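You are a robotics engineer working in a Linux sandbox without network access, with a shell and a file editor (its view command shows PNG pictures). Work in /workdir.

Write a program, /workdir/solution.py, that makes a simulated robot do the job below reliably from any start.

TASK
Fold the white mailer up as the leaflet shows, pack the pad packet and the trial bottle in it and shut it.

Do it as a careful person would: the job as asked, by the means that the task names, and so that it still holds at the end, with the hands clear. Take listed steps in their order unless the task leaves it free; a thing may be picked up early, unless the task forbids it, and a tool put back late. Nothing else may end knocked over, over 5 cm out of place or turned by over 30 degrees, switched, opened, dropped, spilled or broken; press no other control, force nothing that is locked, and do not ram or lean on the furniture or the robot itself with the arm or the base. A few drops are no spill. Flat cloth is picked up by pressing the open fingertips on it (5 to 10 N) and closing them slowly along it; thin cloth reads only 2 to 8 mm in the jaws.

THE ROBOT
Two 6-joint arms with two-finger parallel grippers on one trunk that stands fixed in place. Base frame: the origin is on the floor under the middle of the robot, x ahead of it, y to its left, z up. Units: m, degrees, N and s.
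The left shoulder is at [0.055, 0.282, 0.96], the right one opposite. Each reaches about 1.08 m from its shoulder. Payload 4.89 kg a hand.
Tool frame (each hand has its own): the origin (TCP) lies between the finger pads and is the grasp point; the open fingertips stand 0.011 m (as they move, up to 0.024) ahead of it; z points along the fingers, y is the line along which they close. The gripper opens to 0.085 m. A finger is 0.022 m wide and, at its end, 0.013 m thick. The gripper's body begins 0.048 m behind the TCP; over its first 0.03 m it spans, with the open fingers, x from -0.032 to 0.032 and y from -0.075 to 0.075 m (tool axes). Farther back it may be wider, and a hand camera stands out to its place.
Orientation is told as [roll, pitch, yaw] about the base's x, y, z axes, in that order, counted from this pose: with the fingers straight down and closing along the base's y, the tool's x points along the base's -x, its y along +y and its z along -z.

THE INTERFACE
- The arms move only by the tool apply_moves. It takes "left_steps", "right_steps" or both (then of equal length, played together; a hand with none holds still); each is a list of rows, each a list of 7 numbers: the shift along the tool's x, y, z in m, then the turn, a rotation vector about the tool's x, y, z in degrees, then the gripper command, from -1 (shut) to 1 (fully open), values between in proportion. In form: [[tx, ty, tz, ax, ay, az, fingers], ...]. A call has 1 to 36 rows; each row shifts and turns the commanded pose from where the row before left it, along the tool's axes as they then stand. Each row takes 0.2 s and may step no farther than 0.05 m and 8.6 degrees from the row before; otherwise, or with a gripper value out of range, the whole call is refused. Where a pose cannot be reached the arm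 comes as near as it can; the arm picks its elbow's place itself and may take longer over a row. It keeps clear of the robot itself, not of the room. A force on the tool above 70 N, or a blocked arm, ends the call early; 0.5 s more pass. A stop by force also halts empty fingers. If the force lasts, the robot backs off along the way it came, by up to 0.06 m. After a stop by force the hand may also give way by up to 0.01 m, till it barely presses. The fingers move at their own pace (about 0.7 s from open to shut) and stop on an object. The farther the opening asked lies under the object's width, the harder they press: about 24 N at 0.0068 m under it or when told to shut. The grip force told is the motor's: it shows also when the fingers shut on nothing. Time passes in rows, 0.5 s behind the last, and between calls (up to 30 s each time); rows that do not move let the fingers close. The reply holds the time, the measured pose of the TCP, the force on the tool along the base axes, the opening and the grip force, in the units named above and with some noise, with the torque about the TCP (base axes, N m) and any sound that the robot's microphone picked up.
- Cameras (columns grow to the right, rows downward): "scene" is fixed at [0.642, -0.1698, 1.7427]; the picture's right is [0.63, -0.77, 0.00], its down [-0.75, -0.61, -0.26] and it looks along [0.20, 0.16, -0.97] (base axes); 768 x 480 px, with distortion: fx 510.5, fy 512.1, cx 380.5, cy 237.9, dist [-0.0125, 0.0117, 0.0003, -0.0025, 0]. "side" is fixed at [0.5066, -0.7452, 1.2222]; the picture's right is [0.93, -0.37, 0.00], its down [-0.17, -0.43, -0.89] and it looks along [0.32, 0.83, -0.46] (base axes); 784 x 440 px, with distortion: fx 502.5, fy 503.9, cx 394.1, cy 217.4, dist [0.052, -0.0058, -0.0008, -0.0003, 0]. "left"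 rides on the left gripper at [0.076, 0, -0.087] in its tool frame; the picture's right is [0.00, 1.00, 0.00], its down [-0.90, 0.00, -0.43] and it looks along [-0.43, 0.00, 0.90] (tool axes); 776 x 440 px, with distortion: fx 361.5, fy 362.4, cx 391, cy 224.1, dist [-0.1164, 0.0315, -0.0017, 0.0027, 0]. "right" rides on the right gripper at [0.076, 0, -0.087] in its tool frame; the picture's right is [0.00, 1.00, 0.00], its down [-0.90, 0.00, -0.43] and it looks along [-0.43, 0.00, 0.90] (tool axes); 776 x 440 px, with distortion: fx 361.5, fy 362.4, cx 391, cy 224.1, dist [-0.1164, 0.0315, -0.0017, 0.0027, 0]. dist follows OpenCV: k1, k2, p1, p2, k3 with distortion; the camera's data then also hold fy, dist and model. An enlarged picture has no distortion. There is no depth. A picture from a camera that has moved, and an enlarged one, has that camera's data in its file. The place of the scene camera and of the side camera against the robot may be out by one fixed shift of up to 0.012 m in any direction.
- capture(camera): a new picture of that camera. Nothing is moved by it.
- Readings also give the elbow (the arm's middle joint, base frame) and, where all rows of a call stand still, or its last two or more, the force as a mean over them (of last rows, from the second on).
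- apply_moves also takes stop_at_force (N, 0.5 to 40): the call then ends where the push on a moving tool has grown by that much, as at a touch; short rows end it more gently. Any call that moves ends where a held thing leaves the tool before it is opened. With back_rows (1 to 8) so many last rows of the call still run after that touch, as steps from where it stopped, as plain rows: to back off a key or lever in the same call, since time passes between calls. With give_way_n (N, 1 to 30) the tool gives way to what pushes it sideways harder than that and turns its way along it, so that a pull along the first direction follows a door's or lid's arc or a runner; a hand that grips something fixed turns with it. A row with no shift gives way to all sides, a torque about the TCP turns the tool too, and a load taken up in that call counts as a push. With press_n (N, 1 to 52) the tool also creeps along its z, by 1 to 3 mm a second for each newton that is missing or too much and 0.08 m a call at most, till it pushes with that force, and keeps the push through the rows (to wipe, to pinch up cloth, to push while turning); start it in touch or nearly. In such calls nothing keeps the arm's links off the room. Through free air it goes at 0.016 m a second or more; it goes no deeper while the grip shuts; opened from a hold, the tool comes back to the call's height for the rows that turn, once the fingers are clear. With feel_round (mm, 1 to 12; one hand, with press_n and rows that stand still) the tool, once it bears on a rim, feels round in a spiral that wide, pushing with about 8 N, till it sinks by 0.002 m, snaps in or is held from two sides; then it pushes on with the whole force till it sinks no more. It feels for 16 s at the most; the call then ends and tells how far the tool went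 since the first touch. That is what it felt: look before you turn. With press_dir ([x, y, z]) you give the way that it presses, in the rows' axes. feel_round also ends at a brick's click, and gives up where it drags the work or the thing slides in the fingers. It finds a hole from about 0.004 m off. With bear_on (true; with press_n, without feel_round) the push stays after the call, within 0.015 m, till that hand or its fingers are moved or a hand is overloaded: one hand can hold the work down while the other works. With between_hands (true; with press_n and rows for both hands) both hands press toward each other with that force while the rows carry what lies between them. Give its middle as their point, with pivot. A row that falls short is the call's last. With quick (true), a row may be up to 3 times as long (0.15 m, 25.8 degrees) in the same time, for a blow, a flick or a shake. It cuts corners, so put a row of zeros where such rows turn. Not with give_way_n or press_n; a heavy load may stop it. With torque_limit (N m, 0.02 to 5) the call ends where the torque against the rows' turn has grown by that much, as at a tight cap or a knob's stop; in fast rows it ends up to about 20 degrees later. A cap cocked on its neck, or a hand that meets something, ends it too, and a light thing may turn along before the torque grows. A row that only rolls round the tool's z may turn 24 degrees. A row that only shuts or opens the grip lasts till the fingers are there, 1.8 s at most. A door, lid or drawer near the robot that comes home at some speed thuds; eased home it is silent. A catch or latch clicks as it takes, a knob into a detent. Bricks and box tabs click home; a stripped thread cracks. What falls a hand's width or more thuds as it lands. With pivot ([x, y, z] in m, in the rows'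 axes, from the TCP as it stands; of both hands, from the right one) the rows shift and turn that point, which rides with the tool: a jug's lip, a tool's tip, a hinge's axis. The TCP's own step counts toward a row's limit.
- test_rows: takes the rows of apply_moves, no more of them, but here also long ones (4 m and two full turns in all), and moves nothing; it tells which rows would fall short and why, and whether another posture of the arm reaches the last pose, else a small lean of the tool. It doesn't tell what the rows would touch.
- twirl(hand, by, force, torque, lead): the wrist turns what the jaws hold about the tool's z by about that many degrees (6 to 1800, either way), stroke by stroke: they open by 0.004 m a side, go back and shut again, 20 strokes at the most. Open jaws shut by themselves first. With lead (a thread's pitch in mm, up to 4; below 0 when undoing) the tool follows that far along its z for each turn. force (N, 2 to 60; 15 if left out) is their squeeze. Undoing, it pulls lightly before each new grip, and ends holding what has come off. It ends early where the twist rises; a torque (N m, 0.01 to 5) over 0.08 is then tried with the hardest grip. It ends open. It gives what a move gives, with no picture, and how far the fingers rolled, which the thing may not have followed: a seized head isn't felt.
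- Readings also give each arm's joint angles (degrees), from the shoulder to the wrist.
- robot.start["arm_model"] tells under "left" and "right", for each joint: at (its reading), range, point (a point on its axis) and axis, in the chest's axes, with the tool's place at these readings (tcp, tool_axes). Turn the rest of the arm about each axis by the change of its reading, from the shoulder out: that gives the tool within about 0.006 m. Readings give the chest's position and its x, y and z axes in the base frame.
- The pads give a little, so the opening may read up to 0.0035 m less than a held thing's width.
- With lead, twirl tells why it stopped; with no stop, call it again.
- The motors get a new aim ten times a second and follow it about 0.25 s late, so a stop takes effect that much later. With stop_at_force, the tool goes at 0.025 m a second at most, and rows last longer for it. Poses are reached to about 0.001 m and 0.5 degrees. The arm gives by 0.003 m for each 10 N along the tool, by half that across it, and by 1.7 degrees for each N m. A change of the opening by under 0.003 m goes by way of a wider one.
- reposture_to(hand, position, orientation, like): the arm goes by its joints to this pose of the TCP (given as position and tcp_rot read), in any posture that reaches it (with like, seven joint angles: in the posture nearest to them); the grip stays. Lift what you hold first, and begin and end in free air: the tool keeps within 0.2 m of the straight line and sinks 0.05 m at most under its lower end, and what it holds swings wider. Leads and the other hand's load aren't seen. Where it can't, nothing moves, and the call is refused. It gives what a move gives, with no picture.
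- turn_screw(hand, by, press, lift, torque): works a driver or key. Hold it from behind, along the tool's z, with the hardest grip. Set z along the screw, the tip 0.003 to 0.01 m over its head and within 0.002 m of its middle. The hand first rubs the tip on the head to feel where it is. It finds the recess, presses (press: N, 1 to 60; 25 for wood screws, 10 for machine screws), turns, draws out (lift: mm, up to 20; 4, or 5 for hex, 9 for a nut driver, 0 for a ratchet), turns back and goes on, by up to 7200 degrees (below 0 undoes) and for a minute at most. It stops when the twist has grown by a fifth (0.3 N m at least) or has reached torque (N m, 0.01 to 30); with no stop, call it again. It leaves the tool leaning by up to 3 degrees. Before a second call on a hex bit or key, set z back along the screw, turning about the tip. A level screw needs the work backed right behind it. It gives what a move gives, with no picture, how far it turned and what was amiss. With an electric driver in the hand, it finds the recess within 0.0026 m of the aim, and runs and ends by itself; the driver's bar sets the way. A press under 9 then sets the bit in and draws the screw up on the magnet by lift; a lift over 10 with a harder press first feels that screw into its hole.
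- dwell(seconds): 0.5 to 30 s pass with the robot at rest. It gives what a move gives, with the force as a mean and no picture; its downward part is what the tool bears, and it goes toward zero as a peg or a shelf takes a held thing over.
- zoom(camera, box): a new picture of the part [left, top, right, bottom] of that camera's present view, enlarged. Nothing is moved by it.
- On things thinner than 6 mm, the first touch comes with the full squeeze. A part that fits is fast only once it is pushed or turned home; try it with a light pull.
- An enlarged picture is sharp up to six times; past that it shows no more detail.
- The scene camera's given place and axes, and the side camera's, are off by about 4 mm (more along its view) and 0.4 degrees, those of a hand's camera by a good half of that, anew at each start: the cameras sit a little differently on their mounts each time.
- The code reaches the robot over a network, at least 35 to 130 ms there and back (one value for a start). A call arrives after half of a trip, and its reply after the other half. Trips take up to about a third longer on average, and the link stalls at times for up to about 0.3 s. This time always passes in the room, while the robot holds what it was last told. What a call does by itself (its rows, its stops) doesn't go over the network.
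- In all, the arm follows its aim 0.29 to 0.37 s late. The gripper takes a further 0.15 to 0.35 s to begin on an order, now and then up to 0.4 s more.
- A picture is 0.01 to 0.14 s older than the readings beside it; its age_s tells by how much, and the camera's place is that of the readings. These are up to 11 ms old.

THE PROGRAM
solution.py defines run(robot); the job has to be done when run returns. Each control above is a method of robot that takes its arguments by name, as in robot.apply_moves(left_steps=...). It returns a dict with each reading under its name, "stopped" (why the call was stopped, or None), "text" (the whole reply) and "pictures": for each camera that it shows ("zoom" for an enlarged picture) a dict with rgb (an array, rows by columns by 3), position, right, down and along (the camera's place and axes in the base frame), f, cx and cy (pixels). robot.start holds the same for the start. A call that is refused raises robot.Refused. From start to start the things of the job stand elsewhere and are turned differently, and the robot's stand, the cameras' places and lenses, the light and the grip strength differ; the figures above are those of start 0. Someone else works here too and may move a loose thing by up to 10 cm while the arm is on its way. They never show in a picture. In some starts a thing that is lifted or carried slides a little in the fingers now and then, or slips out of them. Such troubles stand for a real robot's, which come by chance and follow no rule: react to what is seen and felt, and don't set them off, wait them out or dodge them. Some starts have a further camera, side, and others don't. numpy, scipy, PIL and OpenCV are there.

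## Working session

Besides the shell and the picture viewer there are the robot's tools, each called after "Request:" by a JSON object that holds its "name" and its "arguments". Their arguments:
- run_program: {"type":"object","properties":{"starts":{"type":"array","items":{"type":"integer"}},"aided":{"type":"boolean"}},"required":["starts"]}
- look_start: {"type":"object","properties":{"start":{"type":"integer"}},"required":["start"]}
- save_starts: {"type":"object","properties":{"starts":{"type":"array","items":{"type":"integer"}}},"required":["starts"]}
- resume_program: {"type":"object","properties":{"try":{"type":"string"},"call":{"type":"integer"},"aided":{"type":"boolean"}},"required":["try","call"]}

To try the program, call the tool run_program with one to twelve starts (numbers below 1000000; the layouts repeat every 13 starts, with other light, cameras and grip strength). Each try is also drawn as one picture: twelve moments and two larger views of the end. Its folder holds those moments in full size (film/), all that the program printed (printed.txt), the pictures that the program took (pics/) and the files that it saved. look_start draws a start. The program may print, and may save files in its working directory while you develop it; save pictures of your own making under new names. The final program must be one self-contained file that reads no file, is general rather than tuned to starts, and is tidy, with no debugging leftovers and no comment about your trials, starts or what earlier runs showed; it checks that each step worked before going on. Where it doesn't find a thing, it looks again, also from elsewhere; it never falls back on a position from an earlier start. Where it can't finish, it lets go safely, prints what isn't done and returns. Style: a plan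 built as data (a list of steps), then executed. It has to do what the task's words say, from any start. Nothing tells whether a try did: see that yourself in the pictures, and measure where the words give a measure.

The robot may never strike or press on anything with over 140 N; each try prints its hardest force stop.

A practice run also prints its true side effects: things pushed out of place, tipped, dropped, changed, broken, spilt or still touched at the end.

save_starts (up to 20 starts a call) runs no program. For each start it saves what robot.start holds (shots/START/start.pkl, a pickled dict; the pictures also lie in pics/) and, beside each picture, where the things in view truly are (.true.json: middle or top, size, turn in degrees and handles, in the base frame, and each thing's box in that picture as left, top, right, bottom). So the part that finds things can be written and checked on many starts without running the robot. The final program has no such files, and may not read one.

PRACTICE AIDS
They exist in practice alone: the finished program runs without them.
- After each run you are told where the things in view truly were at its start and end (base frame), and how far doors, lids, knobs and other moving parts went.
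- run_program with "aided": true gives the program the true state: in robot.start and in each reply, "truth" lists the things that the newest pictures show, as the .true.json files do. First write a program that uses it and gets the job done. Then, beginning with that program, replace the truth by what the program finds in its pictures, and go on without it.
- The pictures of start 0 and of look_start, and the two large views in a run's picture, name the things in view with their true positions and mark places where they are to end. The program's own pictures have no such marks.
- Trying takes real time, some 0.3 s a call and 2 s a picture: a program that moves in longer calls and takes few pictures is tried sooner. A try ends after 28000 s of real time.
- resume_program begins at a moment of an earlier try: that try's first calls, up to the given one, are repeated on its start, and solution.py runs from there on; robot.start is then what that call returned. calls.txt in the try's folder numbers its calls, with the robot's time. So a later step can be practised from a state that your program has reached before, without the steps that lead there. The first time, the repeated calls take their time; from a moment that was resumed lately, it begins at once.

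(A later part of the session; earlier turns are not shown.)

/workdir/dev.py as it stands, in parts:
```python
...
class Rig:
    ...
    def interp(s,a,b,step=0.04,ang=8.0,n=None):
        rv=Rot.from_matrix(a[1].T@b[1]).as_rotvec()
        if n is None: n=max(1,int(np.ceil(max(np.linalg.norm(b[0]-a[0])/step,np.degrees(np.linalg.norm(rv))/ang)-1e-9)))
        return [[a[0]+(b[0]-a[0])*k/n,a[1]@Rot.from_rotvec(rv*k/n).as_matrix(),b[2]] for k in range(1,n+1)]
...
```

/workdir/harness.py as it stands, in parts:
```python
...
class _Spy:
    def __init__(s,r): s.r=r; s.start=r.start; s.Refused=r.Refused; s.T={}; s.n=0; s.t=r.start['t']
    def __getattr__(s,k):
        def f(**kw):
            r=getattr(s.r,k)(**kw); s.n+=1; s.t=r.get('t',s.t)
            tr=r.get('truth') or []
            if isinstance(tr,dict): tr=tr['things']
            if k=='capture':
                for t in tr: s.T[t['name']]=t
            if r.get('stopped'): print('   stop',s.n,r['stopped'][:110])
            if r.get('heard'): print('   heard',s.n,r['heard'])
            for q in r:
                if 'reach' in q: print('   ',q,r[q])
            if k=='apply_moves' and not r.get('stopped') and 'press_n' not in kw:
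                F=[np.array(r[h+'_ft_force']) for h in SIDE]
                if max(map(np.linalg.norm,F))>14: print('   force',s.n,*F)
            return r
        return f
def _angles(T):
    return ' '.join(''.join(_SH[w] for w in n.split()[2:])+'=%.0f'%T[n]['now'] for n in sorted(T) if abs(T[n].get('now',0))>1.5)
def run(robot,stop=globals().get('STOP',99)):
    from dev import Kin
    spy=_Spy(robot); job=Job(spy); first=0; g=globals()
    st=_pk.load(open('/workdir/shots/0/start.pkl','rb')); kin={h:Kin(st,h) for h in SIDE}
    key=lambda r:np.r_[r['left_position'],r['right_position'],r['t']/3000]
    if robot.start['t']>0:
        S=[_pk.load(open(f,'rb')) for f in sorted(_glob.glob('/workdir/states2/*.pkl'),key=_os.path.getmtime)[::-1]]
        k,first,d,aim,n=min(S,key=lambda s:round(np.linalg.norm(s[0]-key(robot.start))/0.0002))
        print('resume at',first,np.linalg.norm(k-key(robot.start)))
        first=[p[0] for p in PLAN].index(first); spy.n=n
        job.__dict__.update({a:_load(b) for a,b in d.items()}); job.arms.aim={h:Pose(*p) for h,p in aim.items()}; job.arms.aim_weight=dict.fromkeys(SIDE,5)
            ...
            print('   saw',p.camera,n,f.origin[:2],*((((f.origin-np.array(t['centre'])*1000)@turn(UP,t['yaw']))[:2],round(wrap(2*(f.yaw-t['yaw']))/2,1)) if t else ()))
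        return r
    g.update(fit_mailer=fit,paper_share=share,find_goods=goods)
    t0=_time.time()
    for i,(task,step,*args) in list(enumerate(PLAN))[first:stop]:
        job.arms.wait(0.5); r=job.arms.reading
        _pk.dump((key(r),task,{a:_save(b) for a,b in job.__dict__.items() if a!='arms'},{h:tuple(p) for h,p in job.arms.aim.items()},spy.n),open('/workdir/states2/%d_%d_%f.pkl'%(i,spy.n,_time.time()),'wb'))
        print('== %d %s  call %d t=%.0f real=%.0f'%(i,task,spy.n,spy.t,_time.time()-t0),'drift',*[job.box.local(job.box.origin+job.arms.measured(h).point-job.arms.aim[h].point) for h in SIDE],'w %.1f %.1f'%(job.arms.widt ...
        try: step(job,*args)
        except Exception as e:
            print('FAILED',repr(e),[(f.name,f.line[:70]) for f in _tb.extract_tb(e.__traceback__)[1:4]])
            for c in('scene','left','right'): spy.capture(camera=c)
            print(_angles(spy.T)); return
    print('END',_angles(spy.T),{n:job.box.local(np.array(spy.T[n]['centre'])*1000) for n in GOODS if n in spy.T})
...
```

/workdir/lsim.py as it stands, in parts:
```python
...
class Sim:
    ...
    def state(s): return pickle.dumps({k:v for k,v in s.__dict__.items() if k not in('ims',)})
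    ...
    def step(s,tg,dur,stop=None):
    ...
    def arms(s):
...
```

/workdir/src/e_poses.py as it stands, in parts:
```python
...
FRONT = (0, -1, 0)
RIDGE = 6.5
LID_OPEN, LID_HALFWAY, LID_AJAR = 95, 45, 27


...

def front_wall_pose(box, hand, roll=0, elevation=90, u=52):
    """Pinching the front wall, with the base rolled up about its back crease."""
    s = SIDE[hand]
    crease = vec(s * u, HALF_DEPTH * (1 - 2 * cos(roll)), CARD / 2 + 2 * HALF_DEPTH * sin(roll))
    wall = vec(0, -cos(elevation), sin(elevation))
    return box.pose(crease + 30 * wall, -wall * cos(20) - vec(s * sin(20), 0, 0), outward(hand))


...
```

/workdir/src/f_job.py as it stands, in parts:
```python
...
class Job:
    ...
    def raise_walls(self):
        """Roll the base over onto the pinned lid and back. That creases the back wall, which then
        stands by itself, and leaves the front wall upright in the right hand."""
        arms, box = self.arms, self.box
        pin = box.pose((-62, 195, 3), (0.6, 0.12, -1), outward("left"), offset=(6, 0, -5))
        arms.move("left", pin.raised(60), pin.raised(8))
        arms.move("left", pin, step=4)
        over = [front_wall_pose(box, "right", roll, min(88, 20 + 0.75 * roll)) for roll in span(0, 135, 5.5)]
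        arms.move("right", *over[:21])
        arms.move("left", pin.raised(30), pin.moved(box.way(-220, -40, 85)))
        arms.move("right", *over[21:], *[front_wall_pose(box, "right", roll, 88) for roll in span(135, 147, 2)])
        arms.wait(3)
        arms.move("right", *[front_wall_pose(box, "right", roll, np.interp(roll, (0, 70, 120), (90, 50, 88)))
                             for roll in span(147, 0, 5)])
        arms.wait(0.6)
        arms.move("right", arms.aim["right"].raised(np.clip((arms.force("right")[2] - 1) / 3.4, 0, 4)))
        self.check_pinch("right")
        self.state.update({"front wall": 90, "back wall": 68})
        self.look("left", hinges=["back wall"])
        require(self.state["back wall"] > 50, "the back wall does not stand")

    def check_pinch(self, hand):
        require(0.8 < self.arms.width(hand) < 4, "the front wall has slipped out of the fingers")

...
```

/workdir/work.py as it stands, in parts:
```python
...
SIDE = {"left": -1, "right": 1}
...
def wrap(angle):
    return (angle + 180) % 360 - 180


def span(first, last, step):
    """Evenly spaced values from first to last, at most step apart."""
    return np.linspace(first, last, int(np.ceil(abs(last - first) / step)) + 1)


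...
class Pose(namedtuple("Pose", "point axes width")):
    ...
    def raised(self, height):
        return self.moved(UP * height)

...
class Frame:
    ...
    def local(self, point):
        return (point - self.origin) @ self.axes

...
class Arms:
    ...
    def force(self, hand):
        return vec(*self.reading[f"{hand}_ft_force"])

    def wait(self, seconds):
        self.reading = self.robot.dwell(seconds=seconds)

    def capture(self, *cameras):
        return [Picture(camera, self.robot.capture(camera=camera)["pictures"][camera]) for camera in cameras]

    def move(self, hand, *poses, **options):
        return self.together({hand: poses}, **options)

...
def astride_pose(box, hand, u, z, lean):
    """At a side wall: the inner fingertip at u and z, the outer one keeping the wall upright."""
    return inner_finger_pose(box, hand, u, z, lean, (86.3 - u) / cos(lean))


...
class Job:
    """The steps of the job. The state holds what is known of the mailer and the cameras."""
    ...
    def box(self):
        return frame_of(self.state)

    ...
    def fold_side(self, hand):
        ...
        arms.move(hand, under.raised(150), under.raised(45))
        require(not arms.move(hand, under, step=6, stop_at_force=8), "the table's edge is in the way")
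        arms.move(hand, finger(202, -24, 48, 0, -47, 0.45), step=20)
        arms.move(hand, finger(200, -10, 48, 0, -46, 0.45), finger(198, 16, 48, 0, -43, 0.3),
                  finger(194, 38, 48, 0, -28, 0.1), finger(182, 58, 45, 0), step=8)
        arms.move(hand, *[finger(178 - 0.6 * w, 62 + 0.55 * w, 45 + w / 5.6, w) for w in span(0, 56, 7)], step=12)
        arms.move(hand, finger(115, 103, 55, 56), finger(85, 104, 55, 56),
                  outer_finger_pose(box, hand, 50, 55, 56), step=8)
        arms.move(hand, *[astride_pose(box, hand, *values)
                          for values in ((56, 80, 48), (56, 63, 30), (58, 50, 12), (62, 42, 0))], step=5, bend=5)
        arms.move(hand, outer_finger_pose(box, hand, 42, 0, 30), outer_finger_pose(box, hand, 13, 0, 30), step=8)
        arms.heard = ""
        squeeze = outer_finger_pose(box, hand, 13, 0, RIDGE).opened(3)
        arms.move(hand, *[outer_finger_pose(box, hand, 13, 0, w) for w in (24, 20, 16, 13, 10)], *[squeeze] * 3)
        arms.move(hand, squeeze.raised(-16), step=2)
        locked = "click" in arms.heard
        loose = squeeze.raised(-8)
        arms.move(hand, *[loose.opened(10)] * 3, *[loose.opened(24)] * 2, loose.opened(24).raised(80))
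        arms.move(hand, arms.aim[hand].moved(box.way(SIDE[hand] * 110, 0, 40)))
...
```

```bash
cd /workdir && ls runs/046_start0 runs/046_start0/pics | head -80; cat runs/046_start0/printed.txt | cut -c1-260 | tail -50; echo; cat runs/046_start10/printed.txt | cut -c1-260 | tail -30
```

```text
runs/046_start0:
calls.txt
film
film.png
pics
printed.txt
solution.py

runs/046_start0/pics:
000_left.json
000_left.png
000_right.json
000_right.png
000_scene.json
000_scene.png
000_side.json
000_side.png
003_scene.json
003_scene.png
004_left.json
004_left.png
005_right.json
005_right.png
009_scene.json
009_scene.png
010_left.json
010_left.png
011_right.json
011_right.png
017_left.json
017_left.png
018_right.json
018_right.png
021_left.json
021_left.png
022_right.json
022_right.png
024_left.json
024_left.png
025_right.json
025_right.png
026_scene.json
026_scene.png
029_scene.json
029_scene.png
030_left.json
030_left.png
031_right.json
031_right.png
032_scene.json
032_scene.png
034_left.json
034_left.png
048_scene.json
048_scene.png
049_left.json
049_left.png
050_right.json
050_right.png
051_scene.json
051_scene.png
054_scene.json
054_scene.png
055_left.json
055_left.png
056_right.json
056_right.png
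057_scene.json
057_scene.png
059_right.json
059_right.png
073_scene.json
073_scene.png
074_left.json
074_left.png
075_right.json
075_right.png
076_scene.json
076_scene.png
079_scene.json
== 0 find the blank and the table's edge  call 1 t=1 real=1 drift [0.  0.  0.1] [ 0.  0. -0.] w 85.3 85.3
   fit #5 q=0.00 [  0.   0. 740.   0.] {} err [-729.   36.   55.] tilt 0 | 
   fit #5 q=0.76 [726.3 -38.4 743.5 -55.3] {} err [ 0.4 -3.6 -0.3] tilt 0 | 
== 1 calibrate the cameras  call 6 t=8 real=12 drift [-0.1 -0.7 -1.6] [-0.6 -0.   1.3] w 85.3 85.3
   fit #10 q=0.70 [728.5 -37.3 743.5 -55.3] {} err [ 0.8 -1.1 -0.3] tilt 0 | 
   fit #23 q=0.89 [729.1 -36.7 740.1 -55.3] {} err [ 0.7 -0.3 -0.3] tilt 0 | 
== 2 put the pad packet out of the way  call 24 t=33 real=43 drift [ 0.2  0.3 -1.4] [-0.6  1.6 -0. ] w 84.9 85.3
   saw scene pad packet [857.7 329.2] [-1.9 -0.5] -0.3
   saw scene trial bottle [ 777.3 -314.5] [-0.5  0.3] -0.5
   saw left pad packet [857.7 330. ] [-1.1 -0.6] 0.0
   stop 38 stopped in row 4 (left hand): the force on the tool changed by as much as was asked; the commanded pose now li
   saw scene pad packet [854.7 377.8] [-0.7  2.2] 0.0
   saw scene trial bottle [ 777.4 -314.6] [-0.6  0.3] -0.5
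== 3 put the trial bottle out of the way  call 46 t=59 real=69 drift [ 1.3 -1.6  0.5] [ 0.2 -0.   0.5] w 85.1 85.3
   saw scene pad packet [854.7 377.8] [-0.7  2.2] 0.0
   saw scene trial bottle [ 777.3 -314.5] [-0.5  0.3] -0.5
   saw right trial bottle [ 777.6 -314.7] [-0.9  0.3] 0.3
   stop 60 stopped in row 4 (right hand): the force on the tool changed by as much as was asked; the commanded pose now l
   saw scene pad packet [854.7 377.8] [-0.7  2.2] 0.0
   saw scene trial bottle [ 775.7 -379.8] [-0.7  0.8] 1.0
== 4 lay the blank ready and grasp its front wall  call 68 t=84 real=95 drift [ 0.7 -1.1  0.2] [ 3.2 -0.4  0.5] w 85.1 85.3
   fit #72 q=0.89 [729.2 -36.6 740.1 -55.4] {} err [ 0.7 -0.2 -0.4] tilt 0 | 
   fit #80 q=0.05 [729.2 -32.5 740.1 -56.3] {} err [54.9 38.1 27.7] tilt 0 | 
   fit #80 q=0.89 [667.8  -8.1 740.1 -83.9] {} err [0.2 0.8 0.1] tilt 0 | 
   fit #88 q=0.90 [657.4  -0.5 740.1 -89.5] {} err [ 0.5  0.4 -0.5] tilt 0 | 
== 5 raise the front and back walls  call 92 t=116 real=139 drift [ 0.7  0.8 -0.7] [ 0.8 -0.1  0.9] w 85.0 2.3
   force 95 [2.  0.2 7.5] [ 1.8  1.  14.1]
   force 99 [0.4 0.  0.3] [-2.   1.5 14.2]
   fit #104 q=0.66 [659.1   1.  740.1 -89.7] {'back wall': 65} err [1.  1.1 0.3] tilt 0 | Bw=65 Fw=90
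== 6 fold the left back ear in  call 105 t=148 real=191 drift [-0.1  1.2 -0.6] [0.  0.4 2.4] w 85.3 2.3
   fit #115 q=0.64 [659.    0.8 740.1 -89.5] {'back wall': 83} err [0.2 1.  0.5] tilt 0 | Bw=82 Fw=90 LBe=83
   share 0.00 {'left back ear': 10}
== 7 fold the left front ear in  call 116 t=172 real=228 drift [-0.3 -0.3 -0.1] [0.4 0.1 2.4] w 85.2 2.3
   fit #122 q=0.64 [659.    0.8 740.1 -89.6] {'back wall': 82} err [0.2 1.  0.4] tilt 0 | Bw=81 Fw=90 LBe=83 LFe=83
   share 0.00 {'left front ear': 10}
== 8 draw the box to the table's edge  call 123 t=188 real=255 drift [-0.1  0.4  0.2] [0.2 0.4 2.3] w 85.2 2.3
== 9 fold and lock the left side wall  call 125 t=191 real=259 drift [-0.   0.4  0.2] [-0.5 -0.4  0.4] w 85.2 2.3
   force 135 [-0.1  4.7 14.9] [-0.9 -3.7  5.6]
FAILED Trouble("the left side wall's tabs did not click home") [('fold_side', 'require(locked, f"the {hand} side wall\'s tabs did not click home")'), ('require', 'raise Trouble(complaint)')]
Bw=81 Fw=92 LBe=83 LFe=83 Liw=66 Lwt=37

   saw scene trial bottle [ 799.7 -430.9] [0.2 0.9] 1.0
== 3 put the trial bottle out of the way  call 46 t=64 real=71 drift [-2.1 -0.6  0.4] [-0.   0.8 -1.3] w 85.0 85.3
   saw scene pad packet [914.8 399.8] [-1.2 -1.2] 0.0
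   saw scene trial bottle [ 799.7 -430.9] [0.2 0.9] 1.0
== 4 lay the blank ready and grasp its front wall  call 52 t=67 real=76 drift [-1.6 -0.8  0.3] [ 0.1  0.8 -1.3] w 85.0 85.3
   fit #56 q=0.84 [853.4 -94.8 739.9  80.3] {} err [0.1 0.6 0.3] tilt 0 | 
   force 59 [-4.3  0.8 10.4] [ 0.6 -4.9 14.7]
   fit #64 q=0.05 [853.5 -97.7 739.9  79.4] {} err [-25.6 -40.9  69.4] tilt 0 | 
   fit #64 q=0.55 [821.2 -65.5 739.9  10.9] {} err [ 3.  -1.1  0.9] tilt 0 | 
   force 67 [-3.6  2.2 10.7] [ 3.7 -3.5 13.4]
   fit #72 q=0.05 [816.9 -64.9 739.9   8.9] {} err [ 45.8 -36.4  45.9] tilt 0 | 
   fit #72 q=0.85 [765.9 -36.  739.9 -37.1] {} err [-0.1 -0.1 -0.1] tilt 0 | 
   force 75 [-5.2  2.2 10.7] [ 5.2 -0.7 13.1]
   fit #80 q=0.02 [763.4 -35.2 739.9 -38.2] {} err [ 22.2 -19.6  45.8] tilt 0 | 
   fit #80 q=0.90 [757.3  -6.3 739.9 -83.7] {} err [ 0.2 -0.7  0.3] tilt 0 | 
   fit #88 q=0.90 [756.3  -0.8 739.9 -89.5] {} err [-0.2 -0.7  0.5] tilt 0 | 
== 5 raise the front and back walls  call 92 t=125 real=160 drift [ 0.5  0.7 -0.3] [ 0.7 -0.1  0.2] w 84.7 2.0
   force 96 [ 0.2 -0.2  0.4] [ 2.3 -0.7 14.1]
   force 99 [-0.8  1.  -0.8] [-1.5  1.4 15.5]
   fit #104 q=0.58 [756.    0.4 739.9 -89.2] {'back wall': 64} err [ 0.6 -0.  -0.2] tilt 0 | Bw=65 Fw=90
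== 6 fold the left back ear in  call 105 t=156 real=208 drift [-0.1  0.5  1.4] [0.8 0.1 1.9] w 85.1 2.0
   fit #115 q=0.57 [756.1   0.3 739.9 -89.1] {'back wall': 83} err [-0.3  0.1 -0.1] tilt 0 | Bw=82 Fw=90 LBe=86
   share 0.00 {'left back ear': 10}
== 7 fold the left front ear in  call 116 t=183 real=250 drift [ 0.7  0.5 -0.3] [ 1.  -0.1  1.8] w 85.2 2.0
   fit #122 q=0.58 [756.3  -0.1 739.9 -89.3] {'back wall': 82} err [ 0.1  0.3 -0.3] tilt 0 | Bw=81 Fw=90 LBe=86 LFe=85
   share 0.00 {'left front ear': 10}
== 8 draw the box to the table's edge  call 123 t=199 real=276 drift [-0.3  0.9  0. ] [ 1.4 -0.1  1.8] w 85.4 2.0
== 9 fold and lock the left side wall  call 125 t=202 real=281 drift [-0.3  1.  -0.1] [-0.1 -0.3  0.2] w 85.4 2.0
FAILED Trouble("the left side wall's tabs did not click home") [('fold_side', 'require(locked, f"the {hand} side wall\'s tabs did not click home")'), ('require', 'raise Trouble(complaint)')]
Bw=81 Fw=92 LBe=86 LFe=85 Liw=65 Lwt=37
```

```bash
cd /workdir && cat dev.py; cat mont.py; cat runs/033_start4/printed.txt | cut -c1-260 | head -60
```

```text
import numpy as np, time, json, pickle
np.set_printoptions(suppress=True)
from scipy.spatial.transform import Rotation as Rot
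R0=np.diag([-1.,1.,-1.])
def rpy2R(a): return Rot.from_euler('xyz',a,degrees=True).as_matrix()@R0
def R2rpy(R): return Rot.from_matrix(R@R0.T).as_euler('xyz',degrees=True)
def rot(axis,deg):
    a=np.array(axis,float); return Rot.from_rotvec(a/np.linalg.norm(a)*np.radians(deg)).as_matrix()
def Rz(d): return rot([0,0,1],d)
def A(*x): return np.array(x,float)
def G(w): return float(np.clip(w/0.085*2-1,-1,1))
def tipz(w):
    y=0.037-(0.0854-w)/2
    return 0.011+np.sqrt(0.0575**2-y*y)-0.044
SH={'left':'L','right':'R','front':'F','back':'B','outer':'o','inner':'i','wall':'w','top':'t','ear':'e','lid':'lid','wing':'wg','tuck':'tuck','flap':''}
class Rig:
    def __init__(s,robot):
        s.r=robot; s.last=robot.start; s.cmd={}; s.T={}; s.n=0
        for h in('left','right'):
            s.sync(h); s.cmd[h][2]=s.last[h+'_width'] if s.last[h+'_width']>0.004 else 0
        s.take(robot.start); st=pickle.load(open('/workdir/shots/0/start.pkl','rb')); s.kin={h:Kin(st,h) for h in('left','right')}
        if robot.start['t']>0:
            import glob,os
            num=lambda f:np.array(os.path.basename(f)[:-4].split('_'),float)
            k=num(s.key(robot.start))
            f=min(glob.glob('/workdir/states/*.pkl'),key=lambda f:(round(np.linalg.norm((num(f)-k)/[0.03*k[0]+1,0.004,0.004])/2),-os.path.getmtime(f)))
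            s.cmd,s.T,s.cams,s.mem,s.n=pickle.load(open(f,'rb'))
        else: s.cams={k:dict(v,rgb=np.zeros(v['rgb'].shape[:2]+(0,))) for k,v in robot.start['pictures'].items()}; s.mem={}
    def key(s,r): return '/workdir/states/%.1f_%.3f_%.3f.pkl'%(r['t'],r['left_position'][0],r['right_position'][0])
    def mark(s,tag=''):
        s.take(s.r.dwell(seconds=0.5)); s.n+=1
        pickle.dump((s.cmd,s.T,s.cams,s.mem,s.n),open(s.key(s.last),'wb')); print('MARK',tag,'t=%.1f'%s.last['t'])
    def take(s,r):
        s.last=r if 'left_position' in r else s.last
        s.fresh=set()
        tr=r.get('truth') or []
        if isinstance(tr,dict): tr=tr['things']
        for t in tr: s.T[t['name']]=t; s.fresh.add(t['name'])
    def meas(s,h): return np.array(s.last[h+'_position']),rpy2R(s.last[h+'_tcp_rot'])
    def sync(s,h):
        p,R=s.meas(h); s.cmd[h]=[p,R,s.cmd[h][2] if h in s.cmd else 0.085]
    def F(s,h): return np.array(s.last[h+'_ft_force'])
    def angles(s):
        return ' '.join(''.join(SH[w] for w in n.split()[2:])+'=%.0f'%s.T[n]['now'] for n in sorted(s.fresh) if abs(s.T[n].get('now',0))>0.5 and not(s.mem.get('tray') and abs(s.T[n]['now']-90)<4 and n.split()[-2:][0] in('outer','inner','wall','front','back') and len(n.split())==5))
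    def look(s,cams=('scene',),tag=''):
        fr=set()
        for c in cams:
            s.take(s.r.capture(camera=c)); s.n+=1; fr|=s.fresh
        s.fresh=fr; m=s.T.get('white mailer',{})
        print(tag,'#%d'%s.n,m.get('centre'),m.get('yaw'),m.get('tilt'),s.angles())
    def frame(s):
        m=s.T['white mailer']; return A(m['centre'][0],m['centre'][1],0.74),Rz(m['yaw'])
    def interp(s,a,b,step=0.04,ang=8.0,n=None):
        rv=Rot.from_matrix(a[1].T@b[1]).as_rotvec()
        if n is None: n=max(1,int(np.ceil(max(np.linalg.norm(b[0]-a[0])/step,np.degrees(np.linalg.norm(rv))/ang)-1e-9)))
        return [[a[0]+(b[0]-a[0])*k/n,a[1]@Rot.from_rotvec(rv*k/n).as_matrix(),b[2]] for k in range(1,n+1)]
    def rows(s,h,path):
        out=[];p,R,_=s.cmd[h]
        for q,Q,w in path:
            out.append([*map(float,R.T@(q-p)),*map(float,np.degrees(Rot.from_matrix(R.T@Q).as_rotvec())),G(w)]); p,R=q,Q
        return out
    def play(s,left=None,right=None,**kw):
        P={h:list(p) for h,p in(('left',left),('right',right)) if p}
        n=max(len(p) for p in P.values())
        for p in P.values(): p+=[p[-1]]*(n-len(p))
        for h,p in P.items():
            q=np.delete(s.last[h+'_joint angles'],2)
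            for j,(a,b,_) in enumerate(p):
                q,e=s.kin[h].ik(a,b,q)
                pts=s.kin[h].fk(q)[2][3:]; c=np.hypot(np.maximum(0,s.mem.get('edge',0.591)-pts[:,0]),np.maximum(0,pts[:,2]-0.74)).min()
                if c<0.09: raise RuntimeError('WRIST LOW %s row %d c=%.3f'%(h,j,c))
                if e>0.002: raise RuntimeError('UNREACH %s row %d/%d %s %s e=%.3f'%(h,j,n,np.round(a,3),np.round(q),e))
        for i in range(0,n,36):
            r=s.r.apply_moves(**{h+'_steps':s.rows(h,p[i:i+36]) for h,p in P.items()},**kw); s.n+=1
            s.take(r)
            for h,p in P.items(): s.cmd[h]=list(p[i:i+36][-1])
            short=[k+': '+str(r[k]) for k in r if 'reach' in k or 'short' in str(r[k])[:300] and k not in('text','truth')]
            if short:
                print('SHORT',s.n,short)
                raise RuntimeError('short')
            if r['stopped'] or 'press_n' in kw:
                for h in P: s.sync(h)
            known=("mean force",'position','tcp_rot','ft_force','ft_torque','width','grasp_force','joint angles','elbow','axes',"z of")
            for k in r:
                if k not in('t','text','stopped','truth','pictures') and not k.endswith(known) and not k.startswith('stopped'): print('  NOTE',s.n,k,':',r[k])
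            if r['stopped'] and 'held thing' in r['stopped']:
                import re
                j=i+int(re.search(r'row (\d+)',r['stopped']).group(1))-1; print('  (left the tool, row %d/%d)'%(j+1,n))
                return s.play(**{h:s.interp(s.cmd[h],p[j])+p[j+1:] for h,p in P.items()},**kw)
            if r['stopped']:
                if 'stop_at_force' not in kw: raise RuntimeError('STOP %d %s'%(s.n,r['stopped']))
                break
        return r
    def path(s,h,*way,step=0.04,ang=8.0):
        a=s.cmd[h];out=[]
        for w in way:
            b=[a[i] if i>=len(w) or w[i] is None else w[i] for i in range(3)]; b[0]=np.array(b[0],float)
            out+=s.interp(a,b,step,ang); a=b
        return out
    def trip(s,h,*way,step=0.045,ang=8.0):
        "like path, but turns the way that keeps joint 6 in range"
        k=s.kin[h]; a=s.cmd[h]; out=[]; qa,_=k.ik(a[0],a[1],np.delete(s.last[h+'_joint angles'],2))
        for b in way:
            b=[a[i] if i>=len(b) or b[i] is None else b[i] for i in range(3)]
            qb=k.solve(b[0],b[1]); n=max(1,int(np.ceil(np.linalg.norm(b[0]-a[0])/step)))
            while True:
                Rs=[a[1]]+[k.fk(qa+(qb-qa)*i/n)[1] for i in range(1,n)]+[b[1]]
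                if max(Rot.from_matrix(x.T@y).magnitude() for x,y in zip(Rs,Rs[1:]))<np.radians(ang): break
                n+=1
            out+=[[a[0]+(b[0]-a[0])*i/n,Rs[i],b[2]] for i in range(1,n+1)]; a,qa=b,qb
        return out
    def to(s,h,*way,**kw): return s.play(**{h:s.trip(h,*way)},**kw)
    def go(s,h,*way,step=0.04,ang=8.0,**kw): return s.play(**{h:s.path(h,*way,step=step,ang=ang)},**kw)
    def st(s,h,tag=''):
        p,R=s.meas(h); print(tag,h,'t',s.last['t'],'p',p,'err',np.round((p-s.cmd[h][0])*1000,1),'rot',s.last[h+'_tcp_rot'],'F',s.last[h+'_ft_force'],'w',s.last[h+'_width'])

class Kin:
    def __init__(s,start,h):
        m=start['arm_model'][h]; idx=[0,1,3,4,5,6]
        C=np.array(start['chest position'])
        s.at=np.array(m['at'])[idx]; s.rng=np.array(m['range'])[idx]
        s.pt=np.array(m['point'])[idx]+C; s.ax=np.array(m['axis'])[idx]; s.ax/=np.linalg.norm(s.ax,axis=1)[:,None]
        s.p=np.array(m['tcp'])+C; s.R=np.array(m['tool_axes']).T
    def fk(s,q):
        R=np.eye(3);t=np.zeros(3);pts=[];axs=[]
        for i in range(6):
            pts.append(R@s.pt[i]+t); axs.append(R@s.ax[i])
            Q=Rot.from_rotvec(s.ax[i]*np.radians(q[i]-s.at[i])).as_matrix()
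            t=t+R@(s.pt[i]-Q@s.pt[i]); R=R@Q
        return R@s.p+t,R@s.R,np.array(pts),np.array(axs)
    def ik(s,p,R,q,it=40):
        q=np.array(q,float)
        for _ in range(it):
            P,Q,pts,axs=s.fk(q)
            e=np.r_[p-P,0.3*Rot.from_matrix(R@Q.T).as_rotvec()]
            if np.linalg.norm(e)<2e-4: break
            J=np.r_[np.cross(axs,P-pts).T,0.3*axs.T]
            d=np.degrees(J.T@np.linalg.solve(J@J.T+1e-4*np.eye(6),e))
            q=np.clip(q+d*min(1,20/abs(d).max()),s.rng[:,0],s.rng[:,1])
        return q,np.linalg.norm(e)
    def solve(s,p,R):
        for q6 in(0,120,-120):
            q,e=s.ik(p,R,[0,30,90,120,90,q6],100)
            if e<0.001: return q
        raise RuntimeError('no ik %s %s'%(p,np.round(q)))
def px(c,p):
    d=np.array(p)-c['position']; z=d@c['along']
    return c['cx']+c['f']*(d@c['right'])/z, c['cy']+c['f']*(d@c['down'])/z, c['f']/z
def zoom(g,cam,p,half=0.1,tag=''):
    c=g.r.start['pictures'][cam] if 'cams' not in g.__dict__ else g.cams[cam]
    x,y,k=px(c,p); half*=k; H,W=c['rgb'].shape[:2]
    r=g.r.zoom(camera=cam,box=[int(max(0,x-half*1.7)),int(max(0,y-half)),int(min(W,x+half*1.7)),int(min(H,y+half))]); g.take(r); g.n+=1
    m=g.T.get('white mailer',{})
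    print(tag,'z#%d'%g.n,m.get('centre'),m.get('yaw'),m.get('tilt'),g.angles())
    return r
def Rzy(z,y):
    z=A(*z)/np.linalg.norm(z); y=A(*y); y=y-z*(y@z); y/=np.linalg.norm(y); return np.array([np.cross(y,z),y,z]).T
import sys,glob,os
from PIL import Image,ImageDraw
# usage: mont.py [rundir|last] pattern cols width [from to]
run=sys.argv[1]
if run.startswith('last'): run=sorted(glob.glob('/workdir/runs/*'),key=lambda p:int(os.path.basename(p).split('_')[0]))[-1-int(run[4:] or 0)]
elif run.isdigit(): run=glob.glob('/workdir/runs/%03d_*'%int(run))[0]
pat=sys.argv[2]; cols=int(sys.argv[3]); w=int(sys.argv[4])
fs=sorted(glob.glob(run+'/'+pat+'.png'))
if len(sys.argv)>5: fs=fs[int(sys.argv[5]):int(sys.argv[6]) if len(sys.argv)>6 else None]
if not fs: Image.new('RGB',(8,8)).save('/workdir/tmp/m.png'); sys.exit('no pictures')
ims=[Image.open(f).convert('RGB') for f in fs]
ims=[m.resize((w,int(m.height*w/m.width)),Image.LANCZOS) for m in ims]
h=max(m.height for m in ims)
W=Image.new('RGB',(w*cols,h*((len(ims)+cols-1)//cols)))
for i,m in enumerate(ims):
    ImageDraw.Draw(m).text((3,3),os.path.basename(fs[i])[:-4],fill=(255,255,0)); W.paste(m,((i%cols)*w,(i//cols)*h))
W.save('/workdir/tmp/m.png'); print(run,len(ims),W.size)
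caught z#92 [0.612, 0.11, 0.741] -88.0 0 Fw=90 LBe=89 Liw=92 Low=90 Lwt=88 lid=1 RBe=90 RFe=90 Riw=13 Row=90 Rwt=34
      F [-1  0  2] [2 1 0] w 0.0022 0.0557
flat #94 [0.612, 0.11, 0.741] -88.0 0 Bw=84 Fw=90 LBe=89 Liw=92 Low=90 Lwt=88 RBe=89 RFe=90 Riw=9 Row=90 Rwt=83
      [0. 1. 0.] 0.0355 1.1 [81.8 -3.6 76.2]
down #96 [0.612, 0.11, 0.741] -88.0 0 Bw=84 Fw=90 LBe=89 Liw=92 Low=90 Lwt=88 RBe=90 RFe=90 Riw=45 Row=90 Rwt=92
      [ 1. -0.  1.] 0.0244 0.9 [73.4 -3.6 68. ]
low #98 [0.612, 0.11, 0.741] -88.0 0 Bw=84 Fw=90 LBe=89 Liw=92 Low=90 Lwt=88 RBe=90 RFe=90 Riw=60 Row=90 Rwt=92
      [ 3. -1.  3.] 0.0301 2.3 [70.6 -3.6 40.2]
closed #100 [0.612, 0.11, 0.741] -88.0 0 Bw=84 Fw=90 LBe=89 Liw=92 Low=90 Lwt=88 RBe=90 RFe=90 Riw=106 Row=90 Rwt=74
      [1. 1. 4.] 0.0065 12.0 [82.9 -3.3 40.3]
  NOTE 101 heard : click, click
slid #102 [0.612, 0.11, 0.741] -88.0 0 Bw=84 Fw=90 LBe=89 Liw=92 Low=90 Lwt=88 RBe=90 RFe=90 Riw=92 Row=90 Rwt=89
      [ 7. -1. 21.] 0.0065 15.2 [82.5 -2.6 32.3]
let go #104 [0.612, 0.109, 0.741] -88.0 0 Fw=90 LBe=89 LFe=90 Liw=92 Low=90 Lwt=88 RBe=89 RFe=90 Riw=92 Row=90 Rwt=88
      [-1.  1.  0.] 0.0236 0.0 [ 81.5  -1.2 109. ]
pressed #107 [0.612, 0.109, 0.741] -88.0 0 Fw=90 LBe=89 Liw=92 Low=90 Lwt=88 lid=1 RBe=90 RFe=90 Riw=92 Row=90 Rwt=88
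      [ 1. -1.  8.] 0.0 23.2 [78.6 -9.5 89.3]
done #109 [0.612, 0.109, 0.741] -88.0 0 Fw=90 LBe=89 LFe=90 Liw=92 Low=90 Lwt=88 lid=1 RFe=90 Riw=92 Row=90 Rwt=88
      [ 0. -1. -0.] 0.0 22.9 [ 82.   -8.7 150.4]
shifted z#112 [0.711, 0.113, 0.741] -88.0 0 Bw=84 Fw=90 LBe=89 LFe=90 Liw=92 Llidwg=1 Low=90 Lwt=88 lid=1 RFe=90 Riw=92 Rwt=88
      F [ 1 -2  6] [0 0 0] w 0.0022 0.0
 #117 [0.711, 0.113, 0.741] -88.0 0 LBe=89 LFe=90 Liw=92 Llidwg=1 Low=90 Lwt=88 lid=1 RFe=90 Riw=92 Row=90 Rwt=88
MARK tray t=254.3
```

```bash
cd /workdir && python3 - <<'E'
s=open('harness.py').read()
s=s.replace("""                if max(map(np.linalg.norm,F))>14: print('   force',s.n,*F)
""","""                if max(map(np.linalg.norm,F))>14: print('   force',s.n,*F)
            if k=='apply_moves' and s.trace:
                hs=[h for h in SIDE if h+'_steps' in kw]; box=s.job.box; s.T={}
                for c in s.trace if isinstance(s.trace,tuple) else hs[:1]: s.capture(camera=c)
                m=s.T.get('white mailer'); fr=_sys._getframe()
                while fr and not isinstance(fr.f_locals.get('self'),Job): fr=fr.f_back
                print('  .%d L%d'%(s.n,fr.f_lineno if fr else 0),*[(h[0],np.round(box.axes.T@r[h+'_ft_force']),round(r[h+'_width']*1000,1)) for h in hs],*((box.local(np.array(m['centre'])*1000),round(wrap(m['yaw']-box.yaw),1),m['tilt']) if m else ()),_angles(s.T))
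""")
s=s.replace("s.t=r.start['t']\n","s.t=r.start['t']; s.trace=None\n",1)
s=s.replace("spy=_Spy(robot); job=Job(spy);","spy=_Spy(robot); spy.job=job=Job(spy);")
s=s.replace("        try: step(job,*args)\n","        spy.trace=globals().get('TRACE',{}).get(i)\n        try: step(job,*args)\n")
open('harness.py','w').write(s)
E
cat > mk.sh <<'E'
#!/bin/sh
# mk.sh final | dev [stop] [trace dict]
cd /workdir; cat src/*.py > work.py; cp work.py solution.py
if [ "$1" = dev ]; then echo "STOP=${2:-99}" >> solution.py; echo "TRACE={$3}" >> solution.py; cat harness.py >> solution.py; fi
python3 -m pyflakes work.py 2>/dev/null; python3 -c "import work"
E
python3 - <<'E'
p='/workdir/src/f_job.py'
s=open(p).read()
s=s.replace("""        arms.move(hand, *[astride_pose(box, hand, *values)
                          for values in ((56, 80, 48), (56, 63, 30), (58, 50, 12), (62, 42, 0))], step=5, bend=5)
""","""        for values in ((56, 80, 48), (56, 63, 30), (58, 50, 12), (62, 42, 0)):
            arms.move(hand, astride_pose(box, hand, *values), step=5, bend=5)
""")
open(p,'w').write(s)
E
./mk.sh dev 10 "8:1,9:1"; sed -n 118,140p runs/046_start0/calls.txt | cut -c1-150
```

```text
118 181.5 s apply_moves
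119 182.9 s apply_moves
120 186.0 s apply_moves
121 186.1 s capture
122 186.2 s capture
123 187.6 s dwell
124 190.0 s apply_moves
125 191.1 s dwell
126 195.4 s apply_moves
127 197.9 s apply_moves
128 199.3 s apply_moves
129 203.0 s apply_moves
130 205.6 s apply_moves
131 208.8 s apply_moves
132 212.1 s apply_moves
133 213.9 s apply_moves
134 216.9 s apply_moves
135 219.2 s apply_moves
136 221.9 s apply_moves
137 223.2 s apply_moves
138 223.3 s capture
139 223.5 s capture
140 223.6 s capture
```

Request:
{"name": "resume_program", "arguments": {"try": "046_start0", "call": 123, "aided": true}}

```text
start 0: the program ran to its end; ended at 231 s after 37 calls; force stops 0; side effects: mailer front is still touched; picture: runs/047_start0/film.png
truly, at the start (base frame, m): white mailer middle [0.729, -0.036, 0.741], turned -55.0 degrees; pad packet middle [0.857, 0.331, 0.749], turned 96.0 degrees; white mailer inside top [0.732, -0.034, 0.742], turned -55.0 degrees; trial bottle middle [0.777, -0.314, 0.75], turned 146.0 degrees; white mailer left inner wall middle [0.623, 0.117, 0.741], turned to -0.0 degrees (shut 90.0, open 0.0); white mailer left wall top middle [0.642, 0.089, 0.741], turned to -0.0 degrees (shut 90.0, open 0.0); white mailer right front ear middle [0.721, -0.172, 0.741], turned to -0.0 degrees (shut 90.0, open 0.0); white mailer left outer wall middle [0.662, 0.061, 0.741], turned to -0.0 degrees (shut 90.0, open 0.0); white mailer left back ear middle [0.737, 0.1, 0.741], turned to 0.0 degrees (shut 90.0, open 0.0); white mailer front wall middle [0.659, -0.085, 0.741], turned to 0.0 degrees (shut 90.0, open 0.0); white mailer left lid wing middle [0.811, 0.145, 0.741], turned to 0.0 degrees (shut 90.0, open 0.0); white mailer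 left front ear middle [0.599, 0.004, 0.741], turned to -0.0 degrees (shut 90.0, open 0.0); white mailer right outer wall middle [0.796, -0.133, 0.741], turned to -0.0 degrees (shut 90.0, open 0.0); white mailer right wall top middle [0.816, -0.161, 0.741], turned to 0.0 degrees (shut 90.0, open 0.0); white mailer right inner wall middle [0.835, -0.189, 0.741], turned to 0.0 degrees (shut 90.0, open 0.0); white mailer back wall middle [0.799, 0.013, 0.741], turned to -0.0 degrees (shut 90.0, open 0.0)
truly, at the end (base frame, m): white mailer middle [0.608, 0.002, 0.742], turned -89.0 degrees; pad packet middle [0.854, 0.38, 0.749], turned 180.0 degrees; white mailer inside top [0.612, 0.002, 0.743], turned -89.0 degrees; trial bottle middle [0.775, -0.379, 0.75], turned 180.0 degrees; white mailer right front ear middle [0.556, -0.105, 0.77], turned to 0.8 degrees (shut 90.0, open 0.0); white mailer front wall middle [0.555, 0.002, 0.771], turned to 92.0 degrees (shut 90.0, open 0.0); white mailer right outer wall middle [0.61, -0.116, 0.742], turned to 0.5 degrees (shut 90.0, open 0.0); white mailer left lid wing middle [0.671, 0.104, 0.861], turned to 1.1 degrees (shut 90.0, open 0.0); white mailer left wall top middle [0.605, 0.128, 0.794], turned to 41.2 degrees (shut 90.0, open 0.0); white mailer right wall top middle [0.61, -0.15, 0.742], turned to 0.6 degrees (shut 90.0, open 0.0); white mailer right back ear middle [0.666, -0.104, 0.774], turned to 0.5 degrees (shut 90.0, open 0.0); white mailer left inner wall middle [0.605, 0.1, 0.81], turned to 62.4 degrees (shut 90.0, open 0.0); white mailer back wall middle [0.665, 0.003, 0.776], turned to 82.0 degrees (shut 90.0, open 0.0); white mailer right lid wing middle [0.673, -0.099, 0.861], turned to 0.5 degrees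 (shut 90.0, open 0.0); white mailer right inner wall middle [0.61, -0.184, 0.743], turned to -0.0 degrees (shut 90.0, open 0.0); white mailer lid middle [0.673, 0.003, 0.86], turned to 0.8 degrees (shut 90.0, open 0.0)
truly, parts that move: white mailer left inner wall turns from 90 (shut) to 0 (open) degrees: -0 at the start, -0 to 108.2 on the way, 62.4 at the end; white mailer left wall top turns from 90 (shut) to 0 (open) degrees: -0 at the start, -0 to 76.2 on the way, 41.2 at the end; white mailer right front ear turns from 90 (shut) to 0 (open) degrees: -0 at the start, -0 to 0.8 on the way, 0.8 at the end; white mailer left outer wall turns from 90 (shut) to 0 (open) degrees: -0 at the start, -0 to 90.4 on the way, 50.9 at the end; white mailer left back ear turns from 90 (shut) to 0 (open) degrees: 0 at the start, 0 to 164.1 on the way, 85.3 at the end; white mailer front wall turns from 90 (shut) to 0 (open) degrees: 0 at the start, -69.7 to 92 on the way, 92 at the end; white mailer left lid wing turns from 90 (shut) to 0 (open) degrees: 0 at the start, 0 to 9.1 on the way, 1.1 at the end; white mailer left front ear turns from 90 (shut) to 0 (open) degrees: -0 at the start, -0 to 163.5 on the way, 89.1 at the end
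resume at draw the box to the table's edge 0.0013055437351711411
== 8 draw the box to the table's edge  call 124 t=189 real=1 drift [ 0.1  0.8 -0.9] [-0.2  0.2  2.1] w 85.3 2.2
  .126 L1000 ('r', array([1., 2., 4.]), 2.2) [ -1.5 -49.    1.9] -0.4 3 Bw=81 Fw=92 LBe=85 LFe=84
== 9 fold and lock the left side wall  call 127 t=193 real=6 drift [ 0.1  0.9 -1. ] [ 0.  -0.6  0.1] w 85.3 2.2
  .129 L1013 ('l', array([-0.,  0.,  1.]), 0.0) [-1.2 -2.   1.9] -0.4 3 Bw=81 Fw=92 LFe=84
  .131 L1014 ('l', array([-0., -0.,  0.]), 0.0) [-1.2 -2.   1.9] -0.4 3 Bw=81 Fw=92 LFe=84
  .133 L1015 ('l', array([1., 0., 0.]), 0.0) [-1.2 -2.   1.9] -0.4 2 Bw=81 Fw=92 LFe=84
  .135 L1016 ('l', array([-0.,  0.,  0.]), 0.0) [-1.2 -2.   1.9] -0.4 3 Bw=81 Fw=92 LBe=85 LFe=88 Liw=8 Low=31 Lwt=8
  .137 L1018 ('l', array([-1., -1.,  0.]), 56.3) [-1.2 -2.   1.9] -0.4 2 Bw=81 Fw=92 LBe=85 LFe=89 Liw=6 Low=57 Lwt=6
  .139 L1019 ('l', array([-1., -0.,  0.]), 56.3) [-1.2 -2.   1.9] -0.4 2 Bw=81 Fw=92 LBe=90 LFe=90 Liw=13 Low=90 Lwt=35
  .141 L1022 ('l', array([ 0., -0.,  2.]), 46.1) [-0.2 -2.   1.9] -0.4 2 Bw=81 Fw=92 LBe=90 LFe=90 Liw=14 Low=90 Lwt=52
  .143 L1022 ('l', array([-0.,  1.,  4.]), 35.1) [-0.2 -2.   1.9] -0.4 2 Bw=81 Fw=92 LBe=92 LFe=90 Liw=26 Low=90 Lwt=68
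  .145 L1022 ('l', array([-2.,  0.,  2.]), 28.2) [-1.2 -2.   0.9] -0.4 2 Bw=81 Fw=91 LBe=89 LFe=89 Liw=52 Low=88 Lwt=76
  .147 L1022 ('l', array([-3., -1.,  4.]), 24.6) [-0.2 -2.   0.9] -0.4 2 Bw=81 Fw=91 LBe=91 LFe=90 Liw=66 Low=89 Lwt=76
  .149 L1023 ('l', array([-0.,  0.,  1.]), 30.6) [-0.2 -2.   0.9] -0.4 2 Bw=81 Fw=91 LBe=91 LFe=90 Liw=83 Low=90 Lwt=73
  .151 L1026 ('l', array([-2.,  2.,  0.]), 6.7) [-0.2 -2.   1.9] -0.4 2 Bw=82 Fw=91 LBe=90 LFe=90 Liw=108 Low=90 Lwt=72
   force 152 [ 0.   2.4 15.4] [ 0.6 -2.4  6.4]
  .153 L1027 ('l', array([-2.,  0., 15.]), 6.7) [-0.2 -2.   0.9] -0.4 1 Bw=82 Fw=91 LBe=90 LFe=90 Liw=108 Low=90 Lwt=72
  .155 L1030 ('l', array([-0.,  0.,  0.]), 24.0) [-1.2 -3.   1.9] 0.6 2 Fw=92 LBe=85 LFe=89 Liw=62 Low=51 Lwt=41
  .157 L1031 ('l', array([-0., -1.,  0.]), 24.0) [-1.2 -3.   1.9] 0.6 2 Bw=82 Fw=92 Liw=62 Lwt=41
FAILED Trouble("the left side wall's tabs did not click home") [('fold_side', 'require(locked, f"the {hand} side wall\'s tabs did not click home")'), ('require', 'raise Trouble(complaint)')]
Bw=82 Fw=92 Liw=62 Lwt=41
```

```bash
cd /workdir && python3 - <<'E'
p='/workdir/src/f_job.py'
s=open(p).read()
s=s.replace("""np.interp(roll, (0, 70, 120), (90, 50, 88)))
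                             for roll in span(147, 0, 5)])
        arms.wait(0.6)
        arms.move("right", arms.aim["right"].raised(np.clip((arms.force("right")[2] - 1) / 3.4, 0, 4)))
        self.check_pinch("right")
        self.state.update({"front wall": 90, "back wall": 68})
""","""np.interp(roll, (0, 70, 120), (FRONT_WALL, 50, 88)))
                             for roll in span(147, 0, 5)])
        self.rest_box("right")
        self.state.update({"front wall": FRONT_WALL, "back wall": 68})
""")
s=s.replace("""    def check_pinch(self, hand):""","""    def rest_box(self, hand):
        \"\"\"Set the height of the hand on the front wall so that the base lies level, without being pressed.\"\"\"
        arms = self.arms
        for _ in range(8):
            arms.wait(0.5)
            excess = arms.force(hand)[2] - 2
            if abs(excess) < 1:
                break
            arms.move(hand, arms.aim[hand].raised(np.clip(excess / 2.5, -1, 4)))
        arms.move(hand, arms.aim[hand].raised(1.5))
        self.check_pinch(hand)

    def check_pinch(self, hand):""")
open(p,'w').write(s)
p='/workdir/src/e_poses.py'
s=open(p).read()
s=s.replace("RIDGE = 6.5\n","RIDGE = 6.5\nFRONT_WALL = 87.5\n").replace("roll=0, elevation=90,","roll=0, elevation=FRONT_WALL,")
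open(p,'w').write(s)
E
./mk.sh dev 14 "8:1,9:1,13:1"
```

```text
(no output)
```

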